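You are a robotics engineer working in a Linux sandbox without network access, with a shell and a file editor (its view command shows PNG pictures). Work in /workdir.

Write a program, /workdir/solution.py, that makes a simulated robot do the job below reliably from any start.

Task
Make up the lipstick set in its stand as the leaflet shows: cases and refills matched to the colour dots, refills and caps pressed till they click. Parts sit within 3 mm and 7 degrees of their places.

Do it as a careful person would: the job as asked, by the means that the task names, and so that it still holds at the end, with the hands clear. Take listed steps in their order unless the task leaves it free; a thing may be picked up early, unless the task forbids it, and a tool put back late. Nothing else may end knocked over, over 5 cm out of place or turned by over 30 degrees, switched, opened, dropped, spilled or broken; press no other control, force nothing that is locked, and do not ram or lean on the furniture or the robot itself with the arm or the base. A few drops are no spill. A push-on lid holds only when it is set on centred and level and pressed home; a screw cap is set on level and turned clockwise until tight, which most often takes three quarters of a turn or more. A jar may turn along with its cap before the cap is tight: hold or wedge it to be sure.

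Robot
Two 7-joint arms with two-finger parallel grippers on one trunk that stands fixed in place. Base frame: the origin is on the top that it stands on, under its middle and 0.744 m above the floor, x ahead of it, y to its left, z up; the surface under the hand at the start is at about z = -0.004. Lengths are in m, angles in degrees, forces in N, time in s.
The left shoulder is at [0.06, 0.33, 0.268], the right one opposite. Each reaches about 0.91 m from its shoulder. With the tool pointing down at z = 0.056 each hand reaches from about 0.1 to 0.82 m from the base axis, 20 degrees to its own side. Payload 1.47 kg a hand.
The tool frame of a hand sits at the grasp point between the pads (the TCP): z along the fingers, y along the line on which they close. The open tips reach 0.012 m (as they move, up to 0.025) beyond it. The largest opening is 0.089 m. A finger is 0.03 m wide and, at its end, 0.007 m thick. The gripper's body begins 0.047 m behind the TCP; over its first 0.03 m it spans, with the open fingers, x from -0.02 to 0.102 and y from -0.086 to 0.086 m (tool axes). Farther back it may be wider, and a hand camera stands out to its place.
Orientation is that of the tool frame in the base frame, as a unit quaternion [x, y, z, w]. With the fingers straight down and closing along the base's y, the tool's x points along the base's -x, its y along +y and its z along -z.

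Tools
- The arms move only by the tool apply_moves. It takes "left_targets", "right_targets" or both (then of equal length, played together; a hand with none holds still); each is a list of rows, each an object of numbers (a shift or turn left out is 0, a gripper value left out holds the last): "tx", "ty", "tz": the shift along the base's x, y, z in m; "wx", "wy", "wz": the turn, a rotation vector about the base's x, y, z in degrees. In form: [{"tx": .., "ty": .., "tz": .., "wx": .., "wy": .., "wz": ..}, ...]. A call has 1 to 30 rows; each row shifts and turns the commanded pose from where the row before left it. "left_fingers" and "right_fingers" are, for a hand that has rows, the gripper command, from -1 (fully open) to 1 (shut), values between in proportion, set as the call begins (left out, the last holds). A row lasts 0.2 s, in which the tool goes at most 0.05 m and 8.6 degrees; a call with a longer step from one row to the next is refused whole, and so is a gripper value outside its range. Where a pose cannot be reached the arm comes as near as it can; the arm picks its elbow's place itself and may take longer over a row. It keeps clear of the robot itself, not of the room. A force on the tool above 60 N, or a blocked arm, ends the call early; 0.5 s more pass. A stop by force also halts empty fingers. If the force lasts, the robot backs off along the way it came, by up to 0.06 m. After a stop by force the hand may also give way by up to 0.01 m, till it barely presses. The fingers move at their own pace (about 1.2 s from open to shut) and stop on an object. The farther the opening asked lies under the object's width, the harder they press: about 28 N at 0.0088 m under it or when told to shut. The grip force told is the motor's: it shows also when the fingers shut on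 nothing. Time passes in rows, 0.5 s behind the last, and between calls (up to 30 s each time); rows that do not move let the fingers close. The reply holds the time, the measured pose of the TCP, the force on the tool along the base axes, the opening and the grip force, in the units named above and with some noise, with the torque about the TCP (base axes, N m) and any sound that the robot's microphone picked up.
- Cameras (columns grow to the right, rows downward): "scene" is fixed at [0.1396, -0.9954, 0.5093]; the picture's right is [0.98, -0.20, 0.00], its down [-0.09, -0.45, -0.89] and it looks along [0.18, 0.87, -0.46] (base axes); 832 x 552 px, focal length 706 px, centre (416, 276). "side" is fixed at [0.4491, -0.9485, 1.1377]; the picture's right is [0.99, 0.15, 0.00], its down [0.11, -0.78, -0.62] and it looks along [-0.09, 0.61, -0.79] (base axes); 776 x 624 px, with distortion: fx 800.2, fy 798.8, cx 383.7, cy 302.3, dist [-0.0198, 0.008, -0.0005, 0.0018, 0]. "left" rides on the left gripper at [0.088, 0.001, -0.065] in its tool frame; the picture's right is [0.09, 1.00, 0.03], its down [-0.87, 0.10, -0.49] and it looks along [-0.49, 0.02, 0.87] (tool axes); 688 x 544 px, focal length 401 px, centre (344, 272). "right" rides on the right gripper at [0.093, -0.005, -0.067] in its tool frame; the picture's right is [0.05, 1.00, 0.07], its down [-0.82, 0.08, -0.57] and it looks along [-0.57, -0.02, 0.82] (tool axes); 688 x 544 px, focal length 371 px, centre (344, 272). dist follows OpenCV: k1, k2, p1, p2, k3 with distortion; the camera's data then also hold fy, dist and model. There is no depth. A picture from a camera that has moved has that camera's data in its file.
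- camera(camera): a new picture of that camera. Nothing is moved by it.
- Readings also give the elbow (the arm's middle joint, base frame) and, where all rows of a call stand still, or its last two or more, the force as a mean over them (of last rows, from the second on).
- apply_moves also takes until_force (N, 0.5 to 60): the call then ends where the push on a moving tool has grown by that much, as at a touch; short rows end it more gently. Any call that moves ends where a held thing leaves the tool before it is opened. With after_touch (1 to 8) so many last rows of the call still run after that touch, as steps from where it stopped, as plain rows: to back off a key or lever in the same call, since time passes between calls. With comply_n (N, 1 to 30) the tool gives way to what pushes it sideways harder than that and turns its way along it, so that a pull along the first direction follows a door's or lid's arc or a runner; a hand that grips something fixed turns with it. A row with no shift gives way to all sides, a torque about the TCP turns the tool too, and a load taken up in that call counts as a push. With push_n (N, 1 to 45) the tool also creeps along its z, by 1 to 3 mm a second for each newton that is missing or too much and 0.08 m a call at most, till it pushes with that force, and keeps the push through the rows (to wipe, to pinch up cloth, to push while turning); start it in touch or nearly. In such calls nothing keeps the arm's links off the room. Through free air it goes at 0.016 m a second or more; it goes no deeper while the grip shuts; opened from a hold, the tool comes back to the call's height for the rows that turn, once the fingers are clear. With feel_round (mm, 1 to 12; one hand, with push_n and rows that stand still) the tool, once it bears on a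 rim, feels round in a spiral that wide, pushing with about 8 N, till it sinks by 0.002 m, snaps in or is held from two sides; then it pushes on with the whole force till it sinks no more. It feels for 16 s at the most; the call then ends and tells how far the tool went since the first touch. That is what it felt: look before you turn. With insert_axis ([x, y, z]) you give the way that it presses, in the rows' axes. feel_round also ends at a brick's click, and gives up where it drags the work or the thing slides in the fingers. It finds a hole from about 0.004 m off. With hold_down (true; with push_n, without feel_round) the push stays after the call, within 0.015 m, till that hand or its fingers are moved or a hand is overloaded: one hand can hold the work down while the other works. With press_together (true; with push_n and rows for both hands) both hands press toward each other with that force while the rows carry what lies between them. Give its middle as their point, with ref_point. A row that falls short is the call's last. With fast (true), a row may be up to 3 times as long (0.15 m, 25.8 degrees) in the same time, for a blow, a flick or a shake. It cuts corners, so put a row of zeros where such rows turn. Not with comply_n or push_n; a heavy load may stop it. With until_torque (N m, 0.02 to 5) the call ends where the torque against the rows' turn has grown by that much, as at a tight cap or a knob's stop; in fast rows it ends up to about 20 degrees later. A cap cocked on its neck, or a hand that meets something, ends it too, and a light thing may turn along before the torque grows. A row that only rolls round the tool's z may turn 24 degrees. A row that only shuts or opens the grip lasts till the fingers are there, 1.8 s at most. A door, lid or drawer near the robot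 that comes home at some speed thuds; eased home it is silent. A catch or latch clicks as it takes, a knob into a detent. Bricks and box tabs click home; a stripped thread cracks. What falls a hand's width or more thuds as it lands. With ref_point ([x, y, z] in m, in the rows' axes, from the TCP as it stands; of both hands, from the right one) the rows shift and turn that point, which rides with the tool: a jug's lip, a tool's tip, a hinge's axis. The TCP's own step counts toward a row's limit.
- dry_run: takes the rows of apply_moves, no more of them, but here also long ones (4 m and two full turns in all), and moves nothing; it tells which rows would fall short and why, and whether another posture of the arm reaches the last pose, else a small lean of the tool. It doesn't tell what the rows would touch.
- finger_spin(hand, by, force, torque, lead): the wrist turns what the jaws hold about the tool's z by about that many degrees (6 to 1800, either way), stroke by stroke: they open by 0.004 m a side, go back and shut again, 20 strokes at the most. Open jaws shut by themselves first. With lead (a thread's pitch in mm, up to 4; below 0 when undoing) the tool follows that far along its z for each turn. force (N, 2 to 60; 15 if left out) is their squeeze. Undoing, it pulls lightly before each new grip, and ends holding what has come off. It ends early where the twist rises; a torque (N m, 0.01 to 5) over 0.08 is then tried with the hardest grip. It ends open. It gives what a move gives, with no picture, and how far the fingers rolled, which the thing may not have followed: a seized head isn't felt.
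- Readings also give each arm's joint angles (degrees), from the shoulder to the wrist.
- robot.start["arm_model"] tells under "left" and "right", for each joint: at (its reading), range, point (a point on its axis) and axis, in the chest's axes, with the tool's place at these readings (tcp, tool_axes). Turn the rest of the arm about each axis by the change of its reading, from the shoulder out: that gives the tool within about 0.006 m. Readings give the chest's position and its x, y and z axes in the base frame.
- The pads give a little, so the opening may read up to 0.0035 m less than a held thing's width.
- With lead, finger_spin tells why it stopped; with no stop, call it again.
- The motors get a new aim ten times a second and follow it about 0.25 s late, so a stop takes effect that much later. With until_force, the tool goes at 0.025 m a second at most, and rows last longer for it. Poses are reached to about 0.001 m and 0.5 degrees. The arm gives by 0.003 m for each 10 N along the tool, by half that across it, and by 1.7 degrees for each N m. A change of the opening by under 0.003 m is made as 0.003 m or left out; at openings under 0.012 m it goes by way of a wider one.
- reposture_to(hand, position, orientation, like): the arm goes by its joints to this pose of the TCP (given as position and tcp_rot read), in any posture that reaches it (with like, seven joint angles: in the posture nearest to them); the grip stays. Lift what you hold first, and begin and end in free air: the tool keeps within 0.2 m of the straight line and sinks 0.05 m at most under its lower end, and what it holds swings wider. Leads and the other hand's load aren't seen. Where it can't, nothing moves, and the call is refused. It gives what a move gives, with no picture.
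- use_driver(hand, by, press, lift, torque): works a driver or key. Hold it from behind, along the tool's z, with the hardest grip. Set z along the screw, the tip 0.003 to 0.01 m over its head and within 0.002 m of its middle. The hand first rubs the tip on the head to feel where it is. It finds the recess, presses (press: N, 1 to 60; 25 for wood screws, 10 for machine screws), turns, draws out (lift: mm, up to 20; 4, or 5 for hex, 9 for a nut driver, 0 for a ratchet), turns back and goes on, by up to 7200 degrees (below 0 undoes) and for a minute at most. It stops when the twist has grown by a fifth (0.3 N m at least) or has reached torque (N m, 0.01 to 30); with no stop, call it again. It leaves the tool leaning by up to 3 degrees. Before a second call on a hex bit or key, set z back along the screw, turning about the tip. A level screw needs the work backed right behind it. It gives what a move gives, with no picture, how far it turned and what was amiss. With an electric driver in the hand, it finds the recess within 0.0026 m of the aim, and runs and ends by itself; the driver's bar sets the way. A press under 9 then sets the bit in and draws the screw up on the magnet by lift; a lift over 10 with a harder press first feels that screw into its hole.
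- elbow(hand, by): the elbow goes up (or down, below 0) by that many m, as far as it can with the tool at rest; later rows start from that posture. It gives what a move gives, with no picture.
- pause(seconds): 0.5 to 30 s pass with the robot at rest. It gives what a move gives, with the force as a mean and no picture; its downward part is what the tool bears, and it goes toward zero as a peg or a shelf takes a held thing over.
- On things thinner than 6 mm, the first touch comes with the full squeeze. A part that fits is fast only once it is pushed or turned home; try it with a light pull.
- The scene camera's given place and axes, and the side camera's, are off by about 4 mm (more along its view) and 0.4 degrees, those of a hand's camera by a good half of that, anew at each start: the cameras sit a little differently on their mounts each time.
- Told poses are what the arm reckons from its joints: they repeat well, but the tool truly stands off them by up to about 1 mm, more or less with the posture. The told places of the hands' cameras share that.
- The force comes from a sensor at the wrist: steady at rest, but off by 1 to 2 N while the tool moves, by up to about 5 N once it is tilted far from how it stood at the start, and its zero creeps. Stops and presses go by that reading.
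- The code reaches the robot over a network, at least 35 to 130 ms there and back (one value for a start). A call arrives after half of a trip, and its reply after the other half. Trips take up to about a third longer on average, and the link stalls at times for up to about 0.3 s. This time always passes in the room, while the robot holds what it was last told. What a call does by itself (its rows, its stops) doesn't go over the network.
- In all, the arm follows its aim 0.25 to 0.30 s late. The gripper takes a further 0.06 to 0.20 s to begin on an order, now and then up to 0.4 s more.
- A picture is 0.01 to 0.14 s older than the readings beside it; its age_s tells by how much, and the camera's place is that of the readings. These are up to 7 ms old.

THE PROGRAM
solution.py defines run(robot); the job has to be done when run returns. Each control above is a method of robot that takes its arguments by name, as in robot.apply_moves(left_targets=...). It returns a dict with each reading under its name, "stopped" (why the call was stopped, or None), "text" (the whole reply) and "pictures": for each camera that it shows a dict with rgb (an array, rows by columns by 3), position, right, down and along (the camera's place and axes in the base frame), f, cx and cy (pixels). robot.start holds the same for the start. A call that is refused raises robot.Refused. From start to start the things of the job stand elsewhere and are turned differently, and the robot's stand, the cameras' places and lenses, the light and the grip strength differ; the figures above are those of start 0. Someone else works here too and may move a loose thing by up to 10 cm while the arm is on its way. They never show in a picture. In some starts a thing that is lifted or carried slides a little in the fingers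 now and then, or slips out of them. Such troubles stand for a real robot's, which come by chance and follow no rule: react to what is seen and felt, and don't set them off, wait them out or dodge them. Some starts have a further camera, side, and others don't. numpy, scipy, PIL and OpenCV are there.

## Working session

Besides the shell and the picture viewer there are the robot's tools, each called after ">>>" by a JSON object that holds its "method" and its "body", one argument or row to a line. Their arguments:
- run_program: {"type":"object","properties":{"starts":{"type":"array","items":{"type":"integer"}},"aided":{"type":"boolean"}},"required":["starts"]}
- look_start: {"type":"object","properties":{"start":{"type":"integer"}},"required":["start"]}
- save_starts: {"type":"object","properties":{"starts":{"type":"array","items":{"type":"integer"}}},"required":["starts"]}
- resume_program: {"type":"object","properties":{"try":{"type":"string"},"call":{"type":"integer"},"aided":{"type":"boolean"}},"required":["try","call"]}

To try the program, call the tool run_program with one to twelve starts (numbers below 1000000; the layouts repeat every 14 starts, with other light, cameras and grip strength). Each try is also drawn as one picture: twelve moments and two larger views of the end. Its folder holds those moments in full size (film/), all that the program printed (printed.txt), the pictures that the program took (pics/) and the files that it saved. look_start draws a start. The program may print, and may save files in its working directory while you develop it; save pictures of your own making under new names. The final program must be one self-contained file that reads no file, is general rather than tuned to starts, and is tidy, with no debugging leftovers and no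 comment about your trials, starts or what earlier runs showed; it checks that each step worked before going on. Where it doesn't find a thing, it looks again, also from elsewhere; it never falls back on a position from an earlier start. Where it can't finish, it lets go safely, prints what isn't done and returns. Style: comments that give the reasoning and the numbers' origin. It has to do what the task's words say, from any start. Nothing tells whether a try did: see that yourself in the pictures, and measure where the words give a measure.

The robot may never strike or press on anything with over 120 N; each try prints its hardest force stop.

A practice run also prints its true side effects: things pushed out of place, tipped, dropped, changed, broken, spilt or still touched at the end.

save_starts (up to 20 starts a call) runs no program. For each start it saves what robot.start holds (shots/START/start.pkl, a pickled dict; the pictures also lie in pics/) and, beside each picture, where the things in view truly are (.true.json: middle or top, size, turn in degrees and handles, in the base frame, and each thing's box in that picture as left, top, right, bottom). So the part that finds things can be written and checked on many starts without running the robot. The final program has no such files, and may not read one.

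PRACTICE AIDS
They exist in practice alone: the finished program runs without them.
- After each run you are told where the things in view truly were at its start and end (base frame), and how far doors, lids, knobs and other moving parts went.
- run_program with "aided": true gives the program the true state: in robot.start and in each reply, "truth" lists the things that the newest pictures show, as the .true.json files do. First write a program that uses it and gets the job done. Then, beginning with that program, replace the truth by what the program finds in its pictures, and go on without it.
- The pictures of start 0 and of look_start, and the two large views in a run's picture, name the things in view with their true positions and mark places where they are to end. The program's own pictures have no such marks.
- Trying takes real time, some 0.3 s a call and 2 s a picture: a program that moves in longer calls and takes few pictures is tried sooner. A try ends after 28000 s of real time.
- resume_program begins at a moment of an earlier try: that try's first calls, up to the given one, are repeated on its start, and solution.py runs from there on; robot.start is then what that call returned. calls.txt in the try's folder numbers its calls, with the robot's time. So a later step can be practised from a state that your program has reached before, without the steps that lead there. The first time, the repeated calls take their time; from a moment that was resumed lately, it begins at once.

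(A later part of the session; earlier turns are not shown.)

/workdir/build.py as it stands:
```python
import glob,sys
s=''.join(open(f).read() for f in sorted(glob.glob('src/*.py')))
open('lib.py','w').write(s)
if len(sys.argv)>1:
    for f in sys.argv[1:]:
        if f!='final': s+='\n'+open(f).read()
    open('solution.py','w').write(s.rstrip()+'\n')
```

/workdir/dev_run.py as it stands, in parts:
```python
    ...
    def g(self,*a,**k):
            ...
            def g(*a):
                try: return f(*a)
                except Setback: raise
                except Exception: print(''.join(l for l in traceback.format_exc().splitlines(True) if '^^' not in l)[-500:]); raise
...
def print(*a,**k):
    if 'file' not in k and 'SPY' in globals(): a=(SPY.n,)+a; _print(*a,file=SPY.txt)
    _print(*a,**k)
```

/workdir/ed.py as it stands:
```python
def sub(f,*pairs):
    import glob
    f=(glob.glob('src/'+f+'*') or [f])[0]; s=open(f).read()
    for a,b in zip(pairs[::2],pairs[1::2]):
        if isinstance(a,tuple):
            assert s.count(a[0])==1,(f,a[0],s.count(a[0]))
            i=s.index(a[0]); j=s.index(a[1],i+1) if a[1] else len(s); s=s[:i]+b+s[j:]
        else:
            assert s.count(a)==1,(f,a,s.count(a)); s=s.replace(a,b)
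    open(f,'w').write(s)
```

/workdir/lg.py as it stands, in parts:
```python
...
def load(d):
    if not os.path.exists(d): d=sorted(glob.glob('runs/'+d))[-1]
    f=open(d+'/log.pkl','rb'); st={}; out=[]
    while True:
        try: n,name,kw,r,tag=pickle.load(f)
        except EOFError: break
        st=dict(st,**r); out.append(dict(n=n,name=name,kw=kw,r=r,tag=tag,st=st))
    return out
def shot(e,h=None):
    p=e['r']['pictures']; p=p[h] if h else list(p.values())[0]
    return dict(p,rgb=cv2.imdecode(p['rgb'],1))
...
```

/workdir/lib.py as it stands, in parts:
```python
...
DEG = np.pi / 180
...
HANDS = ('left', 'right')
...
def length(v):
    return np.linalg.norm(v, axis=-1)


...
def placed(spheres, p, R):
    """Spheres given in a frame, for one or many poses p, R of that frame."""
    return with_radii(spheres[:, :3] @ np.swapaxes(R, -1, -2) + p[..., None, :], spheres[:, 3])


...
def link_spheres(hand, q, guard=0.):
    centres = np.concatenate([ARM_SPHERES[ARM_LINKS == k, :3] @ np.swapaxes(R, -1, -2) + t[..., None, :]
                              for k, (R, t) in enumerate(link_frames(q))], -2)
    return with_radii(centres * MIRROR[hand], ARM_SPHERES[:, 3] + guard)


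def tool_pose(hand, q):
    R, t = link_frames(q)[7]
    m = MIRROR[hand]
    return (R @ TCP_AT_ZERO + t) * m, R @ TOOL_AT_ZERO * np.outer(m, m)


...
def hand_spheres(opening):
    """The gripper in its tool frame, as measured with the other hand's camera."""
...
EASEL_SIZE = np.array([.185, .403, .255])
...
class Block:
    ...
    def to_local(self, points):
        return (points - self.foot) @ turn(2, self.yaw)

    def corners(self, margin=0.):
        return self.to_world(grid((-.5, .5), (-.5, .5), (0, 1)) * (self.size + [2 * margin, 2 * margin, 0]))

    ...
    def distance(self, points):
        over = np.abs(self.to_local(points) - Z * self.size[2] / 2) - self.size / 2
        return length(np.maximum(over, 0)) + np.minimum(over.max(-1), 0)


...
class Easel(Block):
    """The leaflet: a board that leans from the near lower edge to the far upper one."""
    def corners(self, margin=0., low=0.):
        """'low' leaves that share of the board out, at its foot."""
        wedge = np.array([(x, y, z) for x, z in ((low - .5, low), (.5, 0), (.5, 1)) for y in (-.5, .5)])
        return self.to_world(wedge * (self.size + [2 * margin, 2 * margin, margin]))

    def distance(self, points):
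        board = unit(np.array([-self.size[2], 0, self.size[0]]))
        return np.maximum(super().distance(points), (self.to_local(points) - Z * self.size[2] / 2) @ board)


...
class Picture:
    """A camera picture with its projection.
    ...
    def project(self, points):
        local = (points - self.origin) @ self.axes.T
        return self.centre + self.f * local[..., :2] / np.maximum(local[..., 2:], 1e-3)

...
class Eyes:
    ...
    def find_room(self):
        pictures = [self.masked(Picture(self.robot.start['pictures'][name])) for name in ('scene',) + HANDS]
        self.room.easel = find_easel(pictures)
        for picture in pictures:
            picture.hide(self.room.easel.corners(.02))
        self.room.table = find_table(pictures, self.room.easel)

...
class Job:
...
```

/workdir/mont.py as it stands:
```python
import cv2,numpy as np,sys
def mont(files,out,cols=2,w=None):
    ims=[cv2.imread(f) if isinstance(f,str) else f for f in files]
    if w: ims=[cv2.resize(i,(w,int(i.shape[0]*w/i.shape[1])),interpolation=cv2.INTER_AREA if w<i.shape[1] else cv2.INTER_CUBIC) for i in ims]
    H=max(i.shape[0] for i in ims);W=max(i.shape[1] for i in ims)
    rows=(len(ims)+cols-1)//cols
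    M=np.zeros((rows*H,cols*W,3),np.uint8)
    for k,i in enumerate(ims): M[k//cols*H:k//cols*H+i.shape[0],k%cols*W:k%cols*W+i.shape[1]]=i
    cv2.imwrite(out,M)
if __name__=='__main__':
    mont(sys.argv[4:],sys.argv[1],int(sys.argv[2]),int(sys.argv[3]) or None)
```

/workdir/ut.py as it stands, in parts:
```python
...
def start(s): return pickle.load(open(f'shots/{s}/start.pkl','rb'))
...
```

```bash
cd /workdir && cat > t_leaf2.py <<'EOF'
from lg import *
from lib import *
def look(rn,lo,hi):
    log=load(rn); t=[t for e in log for t in e['r'].get('truth') or [] if 'leaflet' in t['name']]; t1=t[-1]; t=t[0]
    E=Easel(np.r_[t['centre'][:2],t['foot_top_z'][0]],(t['yaw']+90)*DEG,np.array(t['size'])[[1,0,2]]); prev={}
    print(rn,'moved',E.to_local(np.array(t1['centre']))[:2],t1['yaw']-t['yaw'],E.size)
    for e in log:
        r=e['st']
        for h in HANDS:
            q=np.array(r[f'{h}_joint angles'])*DEG
            if h in prev and abs(q-prev[h]).max()>.01 and lo<=e['n']<=hi:
                Q=np.linspace(prev[h],q,30); S=hand_spheres(r[f'{h}_grip_width']); T=placed(S,*tool_pose(h,Q)); g=E.distance(T[...,:3])-T[...,3]
                i,k=np.unravel_index(g.argmin(),g.shape); Lk=link_spheres(h,Q)
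                if g.min()<.06: print(e['n'],h,round(g.min(),3),'at',i,'sphere',S[k].round(3),'local',E.to_local(T[i,k,:3]).round(3),'links',round((E.distance(Lk[...,:3])-Lk[...,3]).min(),3),'dt',round(r['clock']-clock,1),'dq',int(abs(q-prev[h]).max()/DEG),r[f'{h}_contact_force'])
            prev[h]=q
        clock=r['clock']
look('048_start121',115,129); look('045_start101',342,355)
EOF
python t_leaf2.py; grep -n "def hand_spheres" -A22 src/a_geometry.py
```

```text
048_start121 moved [0.0035 0.0024] -1.0 [0.185 0.402 0.254]
124 left 0.055 at 29 sphere [ 0.013 -0.022  0.021  0.003] local [-0.056 -0.007  0.15 ] links 0.159 dt 1.5 dq 31 [-0.3, 0.0, -0.1]
125 left 0.026 at 17 sphere [ 0.013 -0.022  0.021  0.003] local [0.026 0.129 0.212] links 0.157 dt 2.2 dq 31 [-0.1, -0.1, 0.2]
126 left 0.042 at 0 sphere [-0.006 -0.022  0.021  0.003] local [0.009 0.245 0.217] links 0.186 dt 1.6 dq 31 [-0.1, 0.1, 0.2]
045_start101 moved [ 0.0059 -0.0013] -1.0 [0.192 0.419 0.265]
350 left 0.053 at 15 sphere [ 0.013 -0.014  0.022  0.003] local [-0.049  0.195  0.16 ] links 0.19 dt 6.1 dq 186 [0.4, -0.7, 0.5]
352 right 0.047 at 29 sphere [0.013 0.024 0.02  0.003] local [ 0.014 -0.161  0.238] links 0.148 dt 1.3 dq 15 [-0.2, 0.0, -0.1]
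353 right 0.047 at 0 sphere [0.013 0.024 0.02  0.003] local [ 0.014 -0.161  0.238] links 0.145 dt 2.4 dq 41 [-0.2, 0.1, -0.3]
268:def hand_spheres(opening):
269-    """The gripper in its tool frame, as measured with the other hand's camera."""
270-    tip, y = tip_reach(opening), opening / 2
271-    finger = np.array(
272-        [(x, y + .0033, tip - .0033, .0033) for x in np.linspace(-.0127, .0127, 5)]      # pad
273-        + [(x, y + .0033, tip - z, .0033) for x in (-.0127, .0127) for z in (.011, .019, .027, .035)]
274-        + [(0, y + .007, tip - z, .007) for z in (.015, .025, .035)]                     # its rib
275-        + [(x, y + .011, tip - .048, .010) for x in (-.007, .007)]                       # knuckle
276-        + [(0, .5 * y + .016, -.038, .013), (0, y + .028, tip - .058, .010),             # links
277-           (0, .8 * y + .043, tip - .071, .013)])
278-    body = ([(x, s, -.066, .021) for x in (-.007, .014) for s in (-.033, 0, .033)]
279-            + [(.002, -.018, -.095, .035), (.002, .018, -.095, .035), (0, 0, -.13, .045),
280-               (-.04, 0, -.093, .023), (-.04, 0, -.112, .023),                           # box
281-               (.052, 0, -.111, .013), (.073, 0, -.095, .013), (.097, 0, -.078, .026)])  # camera
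282-    return np.vstack([finger, finger * [1, -1, 1, 1], body])
283-
284-
285-
```

```bash
cd /workdir && cat > t_leaf3.py <<'EOF'
from lg import *
from lib import *
from mont import mont
ims=[]
for rn in ('048_start121','048_start116','048_start122','045_start101'):
    f=open(f'runs/{rn}/log.pkl','rb'); es=[pickle.load(f) for _ in range(25)]
    t=[t for e in es for t in e[3].get('truth') or [] if 'leaflet' in t['name']][0]
    E=Easel(np.r_[t['centre'][:2],t['foot_top_z'][0]],(t['yaw']+90)*DEG,np.array(t['size'])[[1,0,2]])
    for name in ('scene','side'):
        if name not in es[0][3]['pictures']: continue
        s=shot(dict(r=es[0][3]),name); pic=Picture(s); im=s['rgb'][...,::-1].copy(); c=pic.project(E.corners()); im=cv2.resize(im,None,fx=2,fy=2); c=(c*2).astype(int)
        for a,b in((0,1),(2,3),(4,5),(0,2),(2,4),(4,0),(1,3),(3,5),(5,1)): cv2.line(im,tuple(c[a].tolist()),tuple(c[b].tolist()),(0,255,0),1)
        m=c.mean(0).astype(int); r=int(np.ptp(c,axis=0).max()*.65); im=cv2.copyMakeBorder(im,r,r,r,r,0)[max(m[1],0):m[1]+2*r,max(m[0],0):m[0]+2*r]
        if im.size: ims.append(cv2.resize(im,(400,400)))
mont(ims[:6],'o.png',3,400)
EOF
python t_leaf3.py
```

```text
(no output)
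```

View /workdir/o.png

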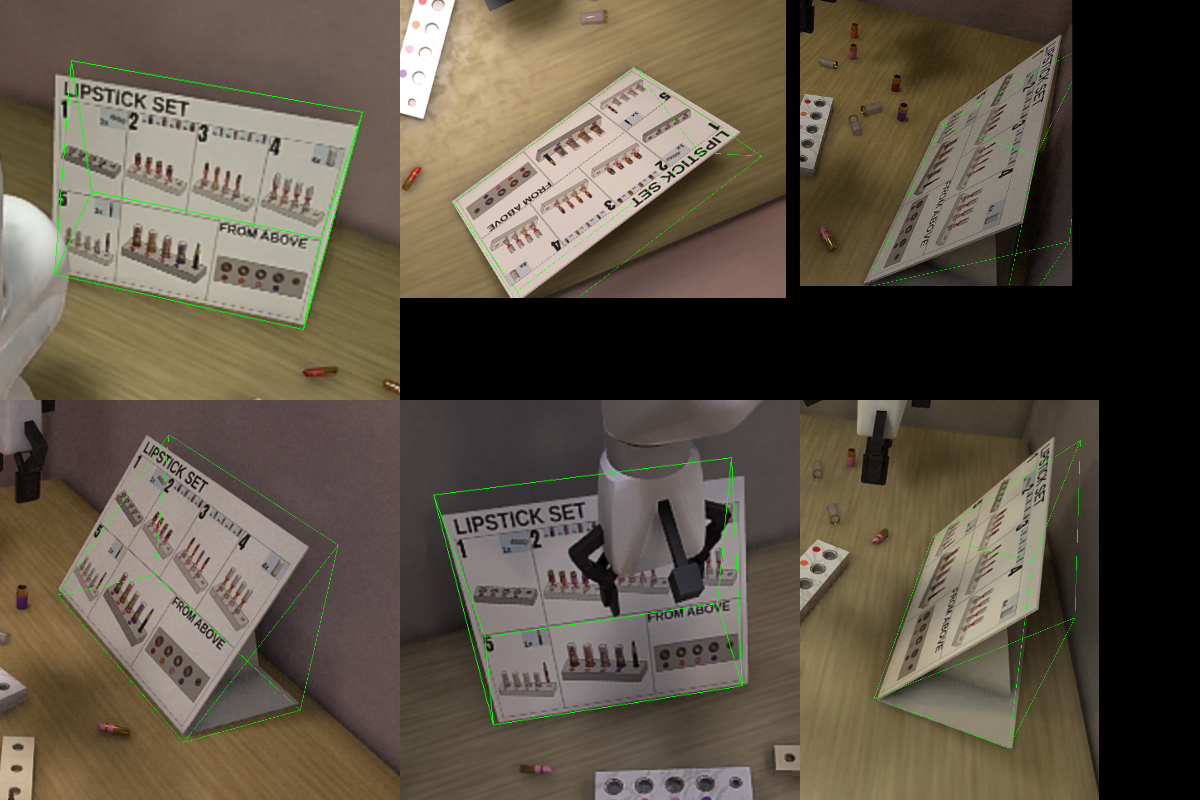

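```bash
cd /workdir && cat t_room.py | head -30; sed -n '/^def find_table/,/^def /p' src/e_picture.py; grep -n "easel\|EASEL" src/*.py | grep -v "^src/e_" | cut -c1-140
```

```text
from ut import *
import lib as L,time,sys,os
out={}
for s in sorted(map(int,os.listdir('shots')),key=lambda s:(s%14,s)):
    st=start(s); pics=[]
    sp=np.vstack([L.MAST_SPHERES]+[L.Arm(None,h,st,None).spheres() for h in L.HANDS])
    for c in ('scene','left','right'):
        P=L.Picture(st['pictures'][c]); P.hide_spheres(sp); pics.append(P)
    E=L.find_easel(pics)
    for P in pics: P.hide(E.corners(.02))
    T=L.find_table(pics,E)
    out[s]=(T.foot,T.yaw)
    print(s,round(np.degrees(T.yaw),1),(T.foot@L.turn(2,T.yaw)+T.size/2).round(3)[:2],end='\n' if s>=14 else ' | ')
pickle.dump(out,open('tables.pkl','wb'))
def find_table(pictures, easel):
    """The table's far and left edge, from the long straight edges that the pictures agree on.

    The far one lies behind the leaflet, the left one beyond the left arm's foot.
    """
    offsets = np.arange(-1.0, 1.0, .005)
    best = None
    for yaw in np.arange(-24, 24.1, 1.5) * DEG:
        total, edges = 0, []
        for axis, span in enumerate((np.arange(-.7, .7, .02), np.arange(-.05, .7, .012))):
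            normal, along = turn(2, yaw).T[[axis, 1 - axis]]
            points = offsets[:, None, None] * normal + span[:, None] * along
            votes = np.zeros(len(offsets))
            for picture in pictures:
                across, seen = picture.step_across(points, normal)
                lengthwise, _ = picture.step_across(points, along)
                # A change of 0.15 counts in full: length shall win over strength.
                sharp = np.clip((length(across) - 1.5 * length(lengthwise) - .04) / .15, 0, 1)
                share = (sharp * seen).sum(1) / (seen.sum(1) + 20)
                # The cameras' errors and the unknown height spread an edge by 15 mm.
                votes += ndimage.maximum_filter1d(share, 7) + .3 * share
            opposite = np.interp(offsets - TABLE_SIZE[axis], offsets, ndimage.maximum_filter1d(votes, 9))
            least = max((easel.corners() @ normal).max() - .03, (SHOULDER * MIRROR['left']) @ normal + .05)
            votes = (votes + .5 * opposite) * (offsets > least) * (offsets < TABLE_SIZE[axis] + .03)
            total += votes.max()
            edges.append(offsets[np.argmax(votes)])
        if best is None or total > best[0]:
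            best = total, yaw, edges
    _, yaw, edges = best
    return Block(turn(2, yaw) @ (np.r_[edges, 0] - TABLE_SIZE / 2), yaw, TABLE_SIZE)


def find_easel(pictures):
src/b_things.py:35:EASEL_SIZE = np.array([.185, .403, .255])
src/b_things.py:162:    easel: Easel = None
src/b_things.py:187:            -self.easel.inset(points), self.table.inset(points), gaps_to(with_radii(points, np.zeros(1)), things)], 0)
src/c_plan.py:50:        table, walls, easel, blocks = np.array(np.broadcast_arrays(
src/c_plan.py:52:            room.easel.distance(centres) - room.caution,
src/c_plan.py:54:        return np.stack([table, walls, easel, np.minimum(blocks, gaps_to(spheres, self.parts)),
src/c_plan.py:159:        inside = np.minimum(self.room.table.inset(p), -self.room.easel.inset(p))
src/f2_parts.py:122:        for block in FOOT_PLATES + [room.easel]:
src/g_eyes.py:21:        if self.room.easel:
src/g_eyes.py:22:            picture.hide(self.room.easel.corners(low=.1), self.room.easel.distance(picture.origin))
src/g_eyes.py:31:        self.room.easel = find_easel(pictures)
src/g_eyes.py:33:            picture.hide(self.room.easel.corners(.02))
src/g_eyes.py:34:        self.room.table = find_table(pictures, self.room.easel)
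src/g_eyes.py:53:                    and self.room.easel.distance(sight[:, :3]).min() > 0
src/g_eyes.py:80:        unseen = ((room.table.inset(cells) > .03) & (room.easel.inset(cells) < .01) & (reach > .06) & (reach < .7)
```

```bash
cd /workdir && cat ut.py | head -20; python - <<'EOF'
import ed
ed.sub('b_',
"EASEL_SIZE = np.array([.185, .403, .255])\n","EASEL_SIZE = np.array([.185, .403, .255])\nBOARD_LEAN = .78        # the leaflet leans back over this share of its easel's depth\n",
'''"""The leaflet: a board that leans from the near lower edge to the far upper one."""''','''"""The leaflet: a board that leans back from the near lower edge."""''',
'''        wedge = np.array([(x, y, z) for x, z in ((low - .5, low), (.5, 0), (.5, 1)) for y in (-.5, .5)])
''','''        wedge = np.array([(x - .5, y, z) for x, z in ((low * BOARD_LEAN, low), (1, 0), (BOARD_LEAN, 1))
                          for y in (-.5, .5)])
''',
"np.array([-self.size[2], 0, self.size[0]])","np.array([-self.size[2], 0, BOARD_LEAN * self.size[0]])")
ed.sub('e_',"(1, .5, 1), (1, -.5, 1)]) * EASEL_SIZE","(BOARD_LEAN, .5, 1), (BOARD_LEAN, -.5, 1)]) * EASEL_SIZE")
EOF
python build.py; cat > t_room2.py <<'EOF'
from ut import *
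import lib as L,time,sys,os,json,types
old=pickle.load(open('tables.pkl','rb'))
for lean in map(float,sys.argv[1:]):
  L.BOARD_LEAN=lean; res=[]
  for s in sorted(map(int,os.listdir('shots')),key=lambda s:(s%14,s)):
    T=[t for f in glob.glob(f'shots/{s}/pics/*.true.json') for t in (lambda j:j if isinstance(j,list) else j.get('things',j.get('truth')))(json.load(open(f))) if 'leaflet' in t['name']]
    job=L.Job(types.SimpleNamespace(start=start(s))); job.eyes.find_room(); E=job.room.easel; tb=job.room.table
    if L.length(tb.foot-old[s][0])>.02 or abs(tb.yaw-old[s][1])>.04: print(s,'table differs',(tb.foot-old[s][0]).round(3),round(tb.yaw-old[s][1],2))
    if not T: continue
    t=T[0]; G=L.Easel(np.r_[t['centre'][:2],t['foot_top_z'][0]],(t['yaw']+90)*L.DEG,np.array(t['size'])[[1,0,2]])
    res.append(E.distance(G.corners())*1000)
  res=np.array(res); print(lean,len(res),'mean',res.mean(0).round(),'max',res.max(0).round())
EOF
python t_room2.py .78
```

```text
import json,glob,pickle,numpy as np,cv2
from mont import mont
def truth(s):
    T={}
    for f in glob.glob(f'shots/{s}/pics/*.true.json'):
        for t in json.load(open(f))['things']:
            T[(t['name'],tuple(t['centre']))]=t
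    return [T[k] for k in sorted(T)]
def start(s): return pickle.load(open(f'shots/{s}/start.pkl','rb'))
def proj(c,P):
    d=(P-c['position'])@np.array([c['right'],c['down'],c['along']]).T
    z=np.where(d[...,2]>1e-3,d[...,2],np.nan)
    return np.stack([c['cx']+c['f']*d[...,0]/z,c['cy']+c['f']*d[...,1]/z],-1)
def pk(f,h=None):
    r=pickle.load(open(f,'rb'))['pictures']; return r[h] if h else list(r.values())[0]
def plane(c,o,ex,ey,w,h,res):
    U,V=np.meshgrid(np.arange(-w,w,res),np.arange(-h,h,res))
    P=np.array(o)+U[...,None]*np.array(ex)+V[...,None]*np.array(ey)
    uv=np.nan_to_num(proj(c,P),nan=-10).astype(np.float32)
    return cv2.remap(c['rgb'][:,:,::-1],uv[...,0],uv[...,1],cv2.INTER_CUBIC)
22 table differs [0.023 0.02  0.   ] 0.03
0.78 28 mean [18. 17.  5.  5. 18. 17.] max [23. 23.  9.  9. 23. 23.]
```

```bash
cd /workdir && sed -i "s/mont(ims\[:6\],'o.png',3,400)/mont([ims[0],ims[3],ims[5]],'o.png',3,300)/" t_leaf3.py && python t_leaf3.py
```

```text
(no output)
```

View /workdir/o.png

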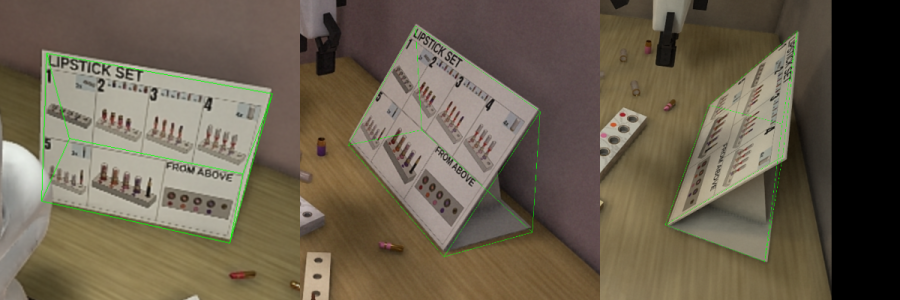

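```bash
cd /workdir && python - <<'EOF'
import ed
ed.sub('b_',"(self.to_local(points) - Z * self.size[2] / 2) @ board","(self.to_local(points) + X * self.size[0] / 2) @ board")
EOF
python build.py; cat >> t_room2.py <<'EOF'
EOF
sed -i 's/res.append(E.distance(G.corners())\*1000)/res.append(np.r_[E.distance(G.corners()),E.size\/1.08-G.size,G.to_local(E.corners()[:2].mean(0))[:2],E.yaw-G.yaw]*1000)/; s/,res.max(0).round())/,res.max(0).round(),"min",res.min(0).round())/' t_room2.py; python t_room2.py .78
```

```text
22 table differs [0.023 0.02  0.   ] 0.03
0.78 28 mean [  6.   5.   5.   5.  -2.  -2.   1.   2.   2. -91.  -0.   2.] max [ 12.  10.   9.   9.   4.   4.   6.  13.   8. -84.   7.  13.] min [  1.   1.   1.   1. -10.  -8.  -7. -17. -10. -97.  -5. -15.]
```

```bash
cd /workdir && python - <<'EOF'
import ed
ed.sub('e_',"    # The board's plane is found to a few mm, its top and sides only to some 20 mm.\n","    # The board's plane is found to a few mm. Sizes differ by some percent, so its own is taken generously.\n")
EOF
sed -n 1,122p src/a_geometry.py; cat src/f1_stand.py
```

```text
"""Make up the lipstick set in the leaflet's order: cases, refills, caps, brush.

The hand cameras find everything. A part that stands upright is taken from above and
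put straight in. A part that lies is taken from above by its foot and passed to the
other hand, which grips its head along the axis: so every insertion is a straight push
down. All lengths are in m, angles in radians unless a name says otherwise.
"""
import copy
import itertools
import re
from collections import Counter
from contextlib import contextmanager, suppress
from dataclasses import dataclass, field, replace
from functools import partial

import cv2
import numpy as np
from scipy import ndimage
from scipy.optimize import linear_sum_assignment
from scipy.spatial.distance import cdist
from scipy.spatial.transform import Rotation

# --------------------------------------------------------------------------- geometry

X, Y, Z = np.eye(3)
DEG = np.pi / 180
TOOL_DOWN = np.diag([-1., 1., -1.])
HANDS = ('left', 'right')
OTHER = {'left': 'right', 'right': 'left'}
NO_SPHERES = np.zeros((0, 4))
FAR = 9.
RANDOM = np.random.default_rng(0)


class Setback(Exception):
    """A step did not work out; the caller looks again and tries another way."""


def unit(v):
    return v / np.maximum(np.linalg.norm(v, axis=-1, keepdims=True), 1e-12)


def length(v):
    return np.linalg.norm(v, axis=-1)


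def turn(axis, angle):
    """Rotation matrices about coordinate axis 0, 1 or 2."""
    angle = np.asarray(angle, float)
    i, j = (axis + 1) % 3, (axis + 2) % 3
    R = np.zeros(angle.shape + (3, 3))
    R[..., axis, axis] = 1
    R[..., i, i] = R[..., j, j] = np.cos(angle)
    R[..., j, i] = np.sin(angle)
    R[..., i, j] = -R[..., j, i]
    return R


def heading(angle):
    return turn(2, angle)[..., 0]


def grid(*ranges):
    """Every combination of the given values, one to a row."""
    return np.stack(np.meshgrid(*ranges, indexing='ij'), -1).reshape(-1, len(ranges))


def frame(z, y):
    """The orientation with this z axis and with its y axis as near to y as can be."""
    x = unit(np.cross(y, z))
    return np.stack([x, np.cross(unit(z), x), unit(z) + 0 * x], -1)


def rotation_between(R_from, R_to):
    return Rotation.from_matrix(R_to @ R_from.T).as_rotvec()


def swing_onto(a, b):
    """The least rotation that takes one direction to another nearby."""
    return Rotation.from_rotvec(np.cross(a, b)).as_matrix()


def beads(start, end, radius):
    """Spheres (x, y, z, radius) strung closely enough to stand for a capsule."""
    count = int(np.ceil(length(np.subtract(end, start)) / (1.1 * radius))) + 1
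    return np.c_[np.linspace(start, end, count), np.full(count, radius)]


def with_radii(centres, radii):
    return np.concatenate([centres, np.broadcast_to(radii[:, None], centres.shape[:-1] + (1,))], -1)


def placed(spheres, p, R):
    """Spheres given in a frame, for one or many poses p, R of that frame."""
    return with_radii(spheres[:, :3] @ np.swapaxes(R, -1, -2) + p[..., None, :], spheres[:, 3])


def gaps_to(spheres, others):
    """Each sphere's gap to the nearest of the others."""
    gaps = (cdist(spheres.reshape(-1, 4)[:, :3], others[:, :3]) - others[:, 3]).min(1, initial=FAR)
    return gaps.reshape(spheres.shape[:-1]) - spheres[..., 3]


def climb(score, start, spread, rounds=14, count=160):
    """The values near 'start' that score best, and their score: each round draws round the best of the last."""
    middle, shape = np.array(start, float), np.diag(spread)
    for _ in range(rounds):
        draws = middle + RANDOM.normal(size=(count, len(shape))) @ shape
        best = draws[np.argsort(-score(draws))[:count // 8]]
        middle, shape = best.mean(0), (best - middle) / np.sqrt(len(best))
    return middle, score(middle[None])[0]


# --------------------------------------------------------------------------- the robot

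# The right arm with all joints at zero, from its shoulder; this is robot.start's
# arm_model turned back to zero. Its axes are z and y in turn. The left arm is its
# mirror image and reads the same angles.
SHOULDER = np.array([0.06, -0.33, 0.268])
JOINT_POINTS = np.array([[0, 0, 0], [0, 0, 0], [0, 0, .293], [.0525, 0, .293],
                         [-.025, 0, .6355], [-.025, 0, .6355], [-.101, 0, .7325]])
TCP_AT_ZERO = np.array([-.101, 0, .8823])
# --------------------------------------------------------------------------- stand and holder

class Face:
    """The pale top of the stand or the holder: a rectangle with round spots (x, y, radius) in rows."""

    def __init__(self, build, size, spots):
        self.build, self.size, self.spots = build, size, np.array(spots)
        # Points on all edges, each with the direction from the dark side to the pale one.
        ring = heading(np.arange(12) * 30 * DEG)
        points = [(x, y, 0) + radius * ring for x, y, radius in spots]
        paler = [ring] * len(spots)
        for side, along, count in ((X, Y, 6), (-X, Y, 6), (Y, X, 16), (-Y, X, 16)):
            points.append((side / 2 + np.linspace(-.44, .44, count)[:, None] * along) * size)
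            paler.append(np.tile(-side, (count, 1)))
        self.points, self.paler = np.vstack(points), np.vstack(paler)

    def contrast(self, picture, poses, reach):
        """Per edge point, from -1 to 1, for poses (x, y, z of the top, turn, scale); and which are seen."""
        R = turn(2, -poses[:, 3])
        change, seen = picture.step_across(poses[:, None, :3] + poses[:, 4, None, None] * self.points @ R,
                                           self.paler @ R, reach)
        # Whatever its colour, a spot or the table is darker than the top in green or in blue.
        step = -np.minimum(change[..., 1], change[..., 2])
        return seen * step / (np.abs(step) + .2), seen

    def pose_of(self, block):
        return np.r_[block.foot + block.size[2] * Z, block.yaw, block.size[0] / self.size[0]]

    def agreement(self, picture, block, seated=()):
        """The share of the edges in view that are really there, and the share that is in view."""
        covered = picture.without(block.home(*place) for place in seated)
        contrast, seen = self.contrast(covered, self.pose_of(block)[None], 2.5)
        return (contrast > .3).sum() / max(seen.sum(), 1), seen.mean()

    def fit(self, pictures, block, doubt=.003, free_scale=False):
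        def score(poses):
            return sum(self.contrast(picture, poses, reach)[0].sum(1) for picture in pictures for reach in reaches)

        pose = self.pose_of(block)
        pixel = min(length(picture.origin - pose[:3]) / picture.f for picture in pictures)
        for spread, reaches in ((doubt, (2.5, doubt / pixel + 2)), (.001, (1.2,))):
            pose, _ = climb(score, pose, spread * np.array([1, 1, 1.5, 10, 8 * free_scale]), count=120)
        return self.build(pose[:3] - self.size[2] * pose[4] * Z, pose[3], self.size * pose[4])

    def find(self, picture, level, scale, seated=()):
        """The block, if a good share of it is in the picture: any two spots a pitch apart suggest poses."""
        top, step = level + self.size[2] * scale, .002
        span = np.arange(-.35, .35, step)
        cells = (grid(span, span, [0]) + picture.on_level(picture.centre, top)).reshape(len(span), -1, 3)
        shade = picture.at(picture.log, cells).min(-1)
        dip = cv2.GaussianBlur(cv2.morphologyEx(shade, cv2.MORPH_BLACKHAT, np.ones((15, 15))), (0, 0), 2.5)
        peaks = (dip == ndimage.maximum_filter(dip, 9)) & (dip > .1) & picture.shows(cells)
        spots = cells[peaks][np.argsort(-dip[peaks])[:150]]
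        pitch = (self.spots[1, 0] - self.spots[0, 0]) * scale
        poses = []
        for a, b in spots[np.argwhere(np.abs(cdist(spots, spots) / (2 * pitch) - 1) < .09)]:
            if length(spots - (a + b) / 2).min() < .005:
                yaw, size = np.arctan2(*(b - a)[1::-1]), scale * length(b - a) / (2 * pitch)
                poses += [np.r_[a - turn(2, yaw) @ (x, y, 0) * size, yaw, size] for x, y, _ in self.spots]
        if not poses:
            return None
        pose = poses[np.argmax(self.contrast(picture, np.array(poses), 4)[0].sum(1))]
        # What looks larger than the scale says is nearer.
        middle = picture.origin + (pose[:3] - picture.origin) * scale / pose[4]
        block = self.fit([picture], self.build(middle - self.size[2] * scale * Z, pose[3], self.size * scale))
        there, in_view = self.agreement(picture, block, seated)[0], self.agreement(picture, block)[1]
        return block if there > .85 and in_view > .4 and abs(block.foot[2] - level) < .035 else None


# On the stand the spots are the colour dots and the gold rims of the sockets.
STAND_FACE = Face(Stand, STAND_SIZE, np.r_[np.c_[DOTS[:, :2], [.007] * 4], np.c_[SOCKETS[:, :2], [.0134] * 4 + [.009]]])
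HOLDER_FACE = Face(Block, HOLDER_SIZE, np.c_[HOLES[:, :2], [.007] * 5])


def stand_white(pictures, stand):
    """The tint that one camera gives the stand's white top; overexposed pixels hardly count."""
    blank = stand.to_world(grid(SOCKETS[:4, 0] + .0215, np.linspace(-.028, .028, 9), STAND_SIZE[2:]) * stand.scale)
    weights = [p.shows(blank) * np.where(p.at(p.rgb, blank).max(-1) < 250, 1, .02) for p in pictures]
    return np.average(np.vstack([p.at(p.tint, blank) for p in pictures]), 0, np.hstack(weights) + 1e-9)


def dot_colours(pictures, stand):
    """Each dot's tint, from the picture in which the lamp's glare washes it out least."""
    dots = stand.to_world((DOTS[:, None] + .004 * heading(np.arange(8) * 45 * DEG)) * stand.scale)
    tints = np.array([(np.median(p.at(p.tint, dots), 1) - p.white) * p.shows(dots).all(1, keepdims=True)
                      for p in pictures])
    return tints[length(tints).argmax(0), range(len(DOTS))]
```

```bash
cd /workdir && python build.py final && wc -l solution.py && python -c "import solution" && grep -n -i -E "open\(|pickle|truth|imwrite|start [0-9]|trial|debug|TODO" solution.py; md5sum solution.py; cp solution.py final_v1.py
```

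```text
2279 solution.py
650:            trial = path[:i] + [q] + path[j:]
651:            if (joint_room(q) > 5 * DEG and plain(self.hand, q) and (peril := self.peril(trial)) < .99 * least
653:                path, least = trial, peril
7b2fba5834bbd109ae516b85bc189a01  solution.py
```

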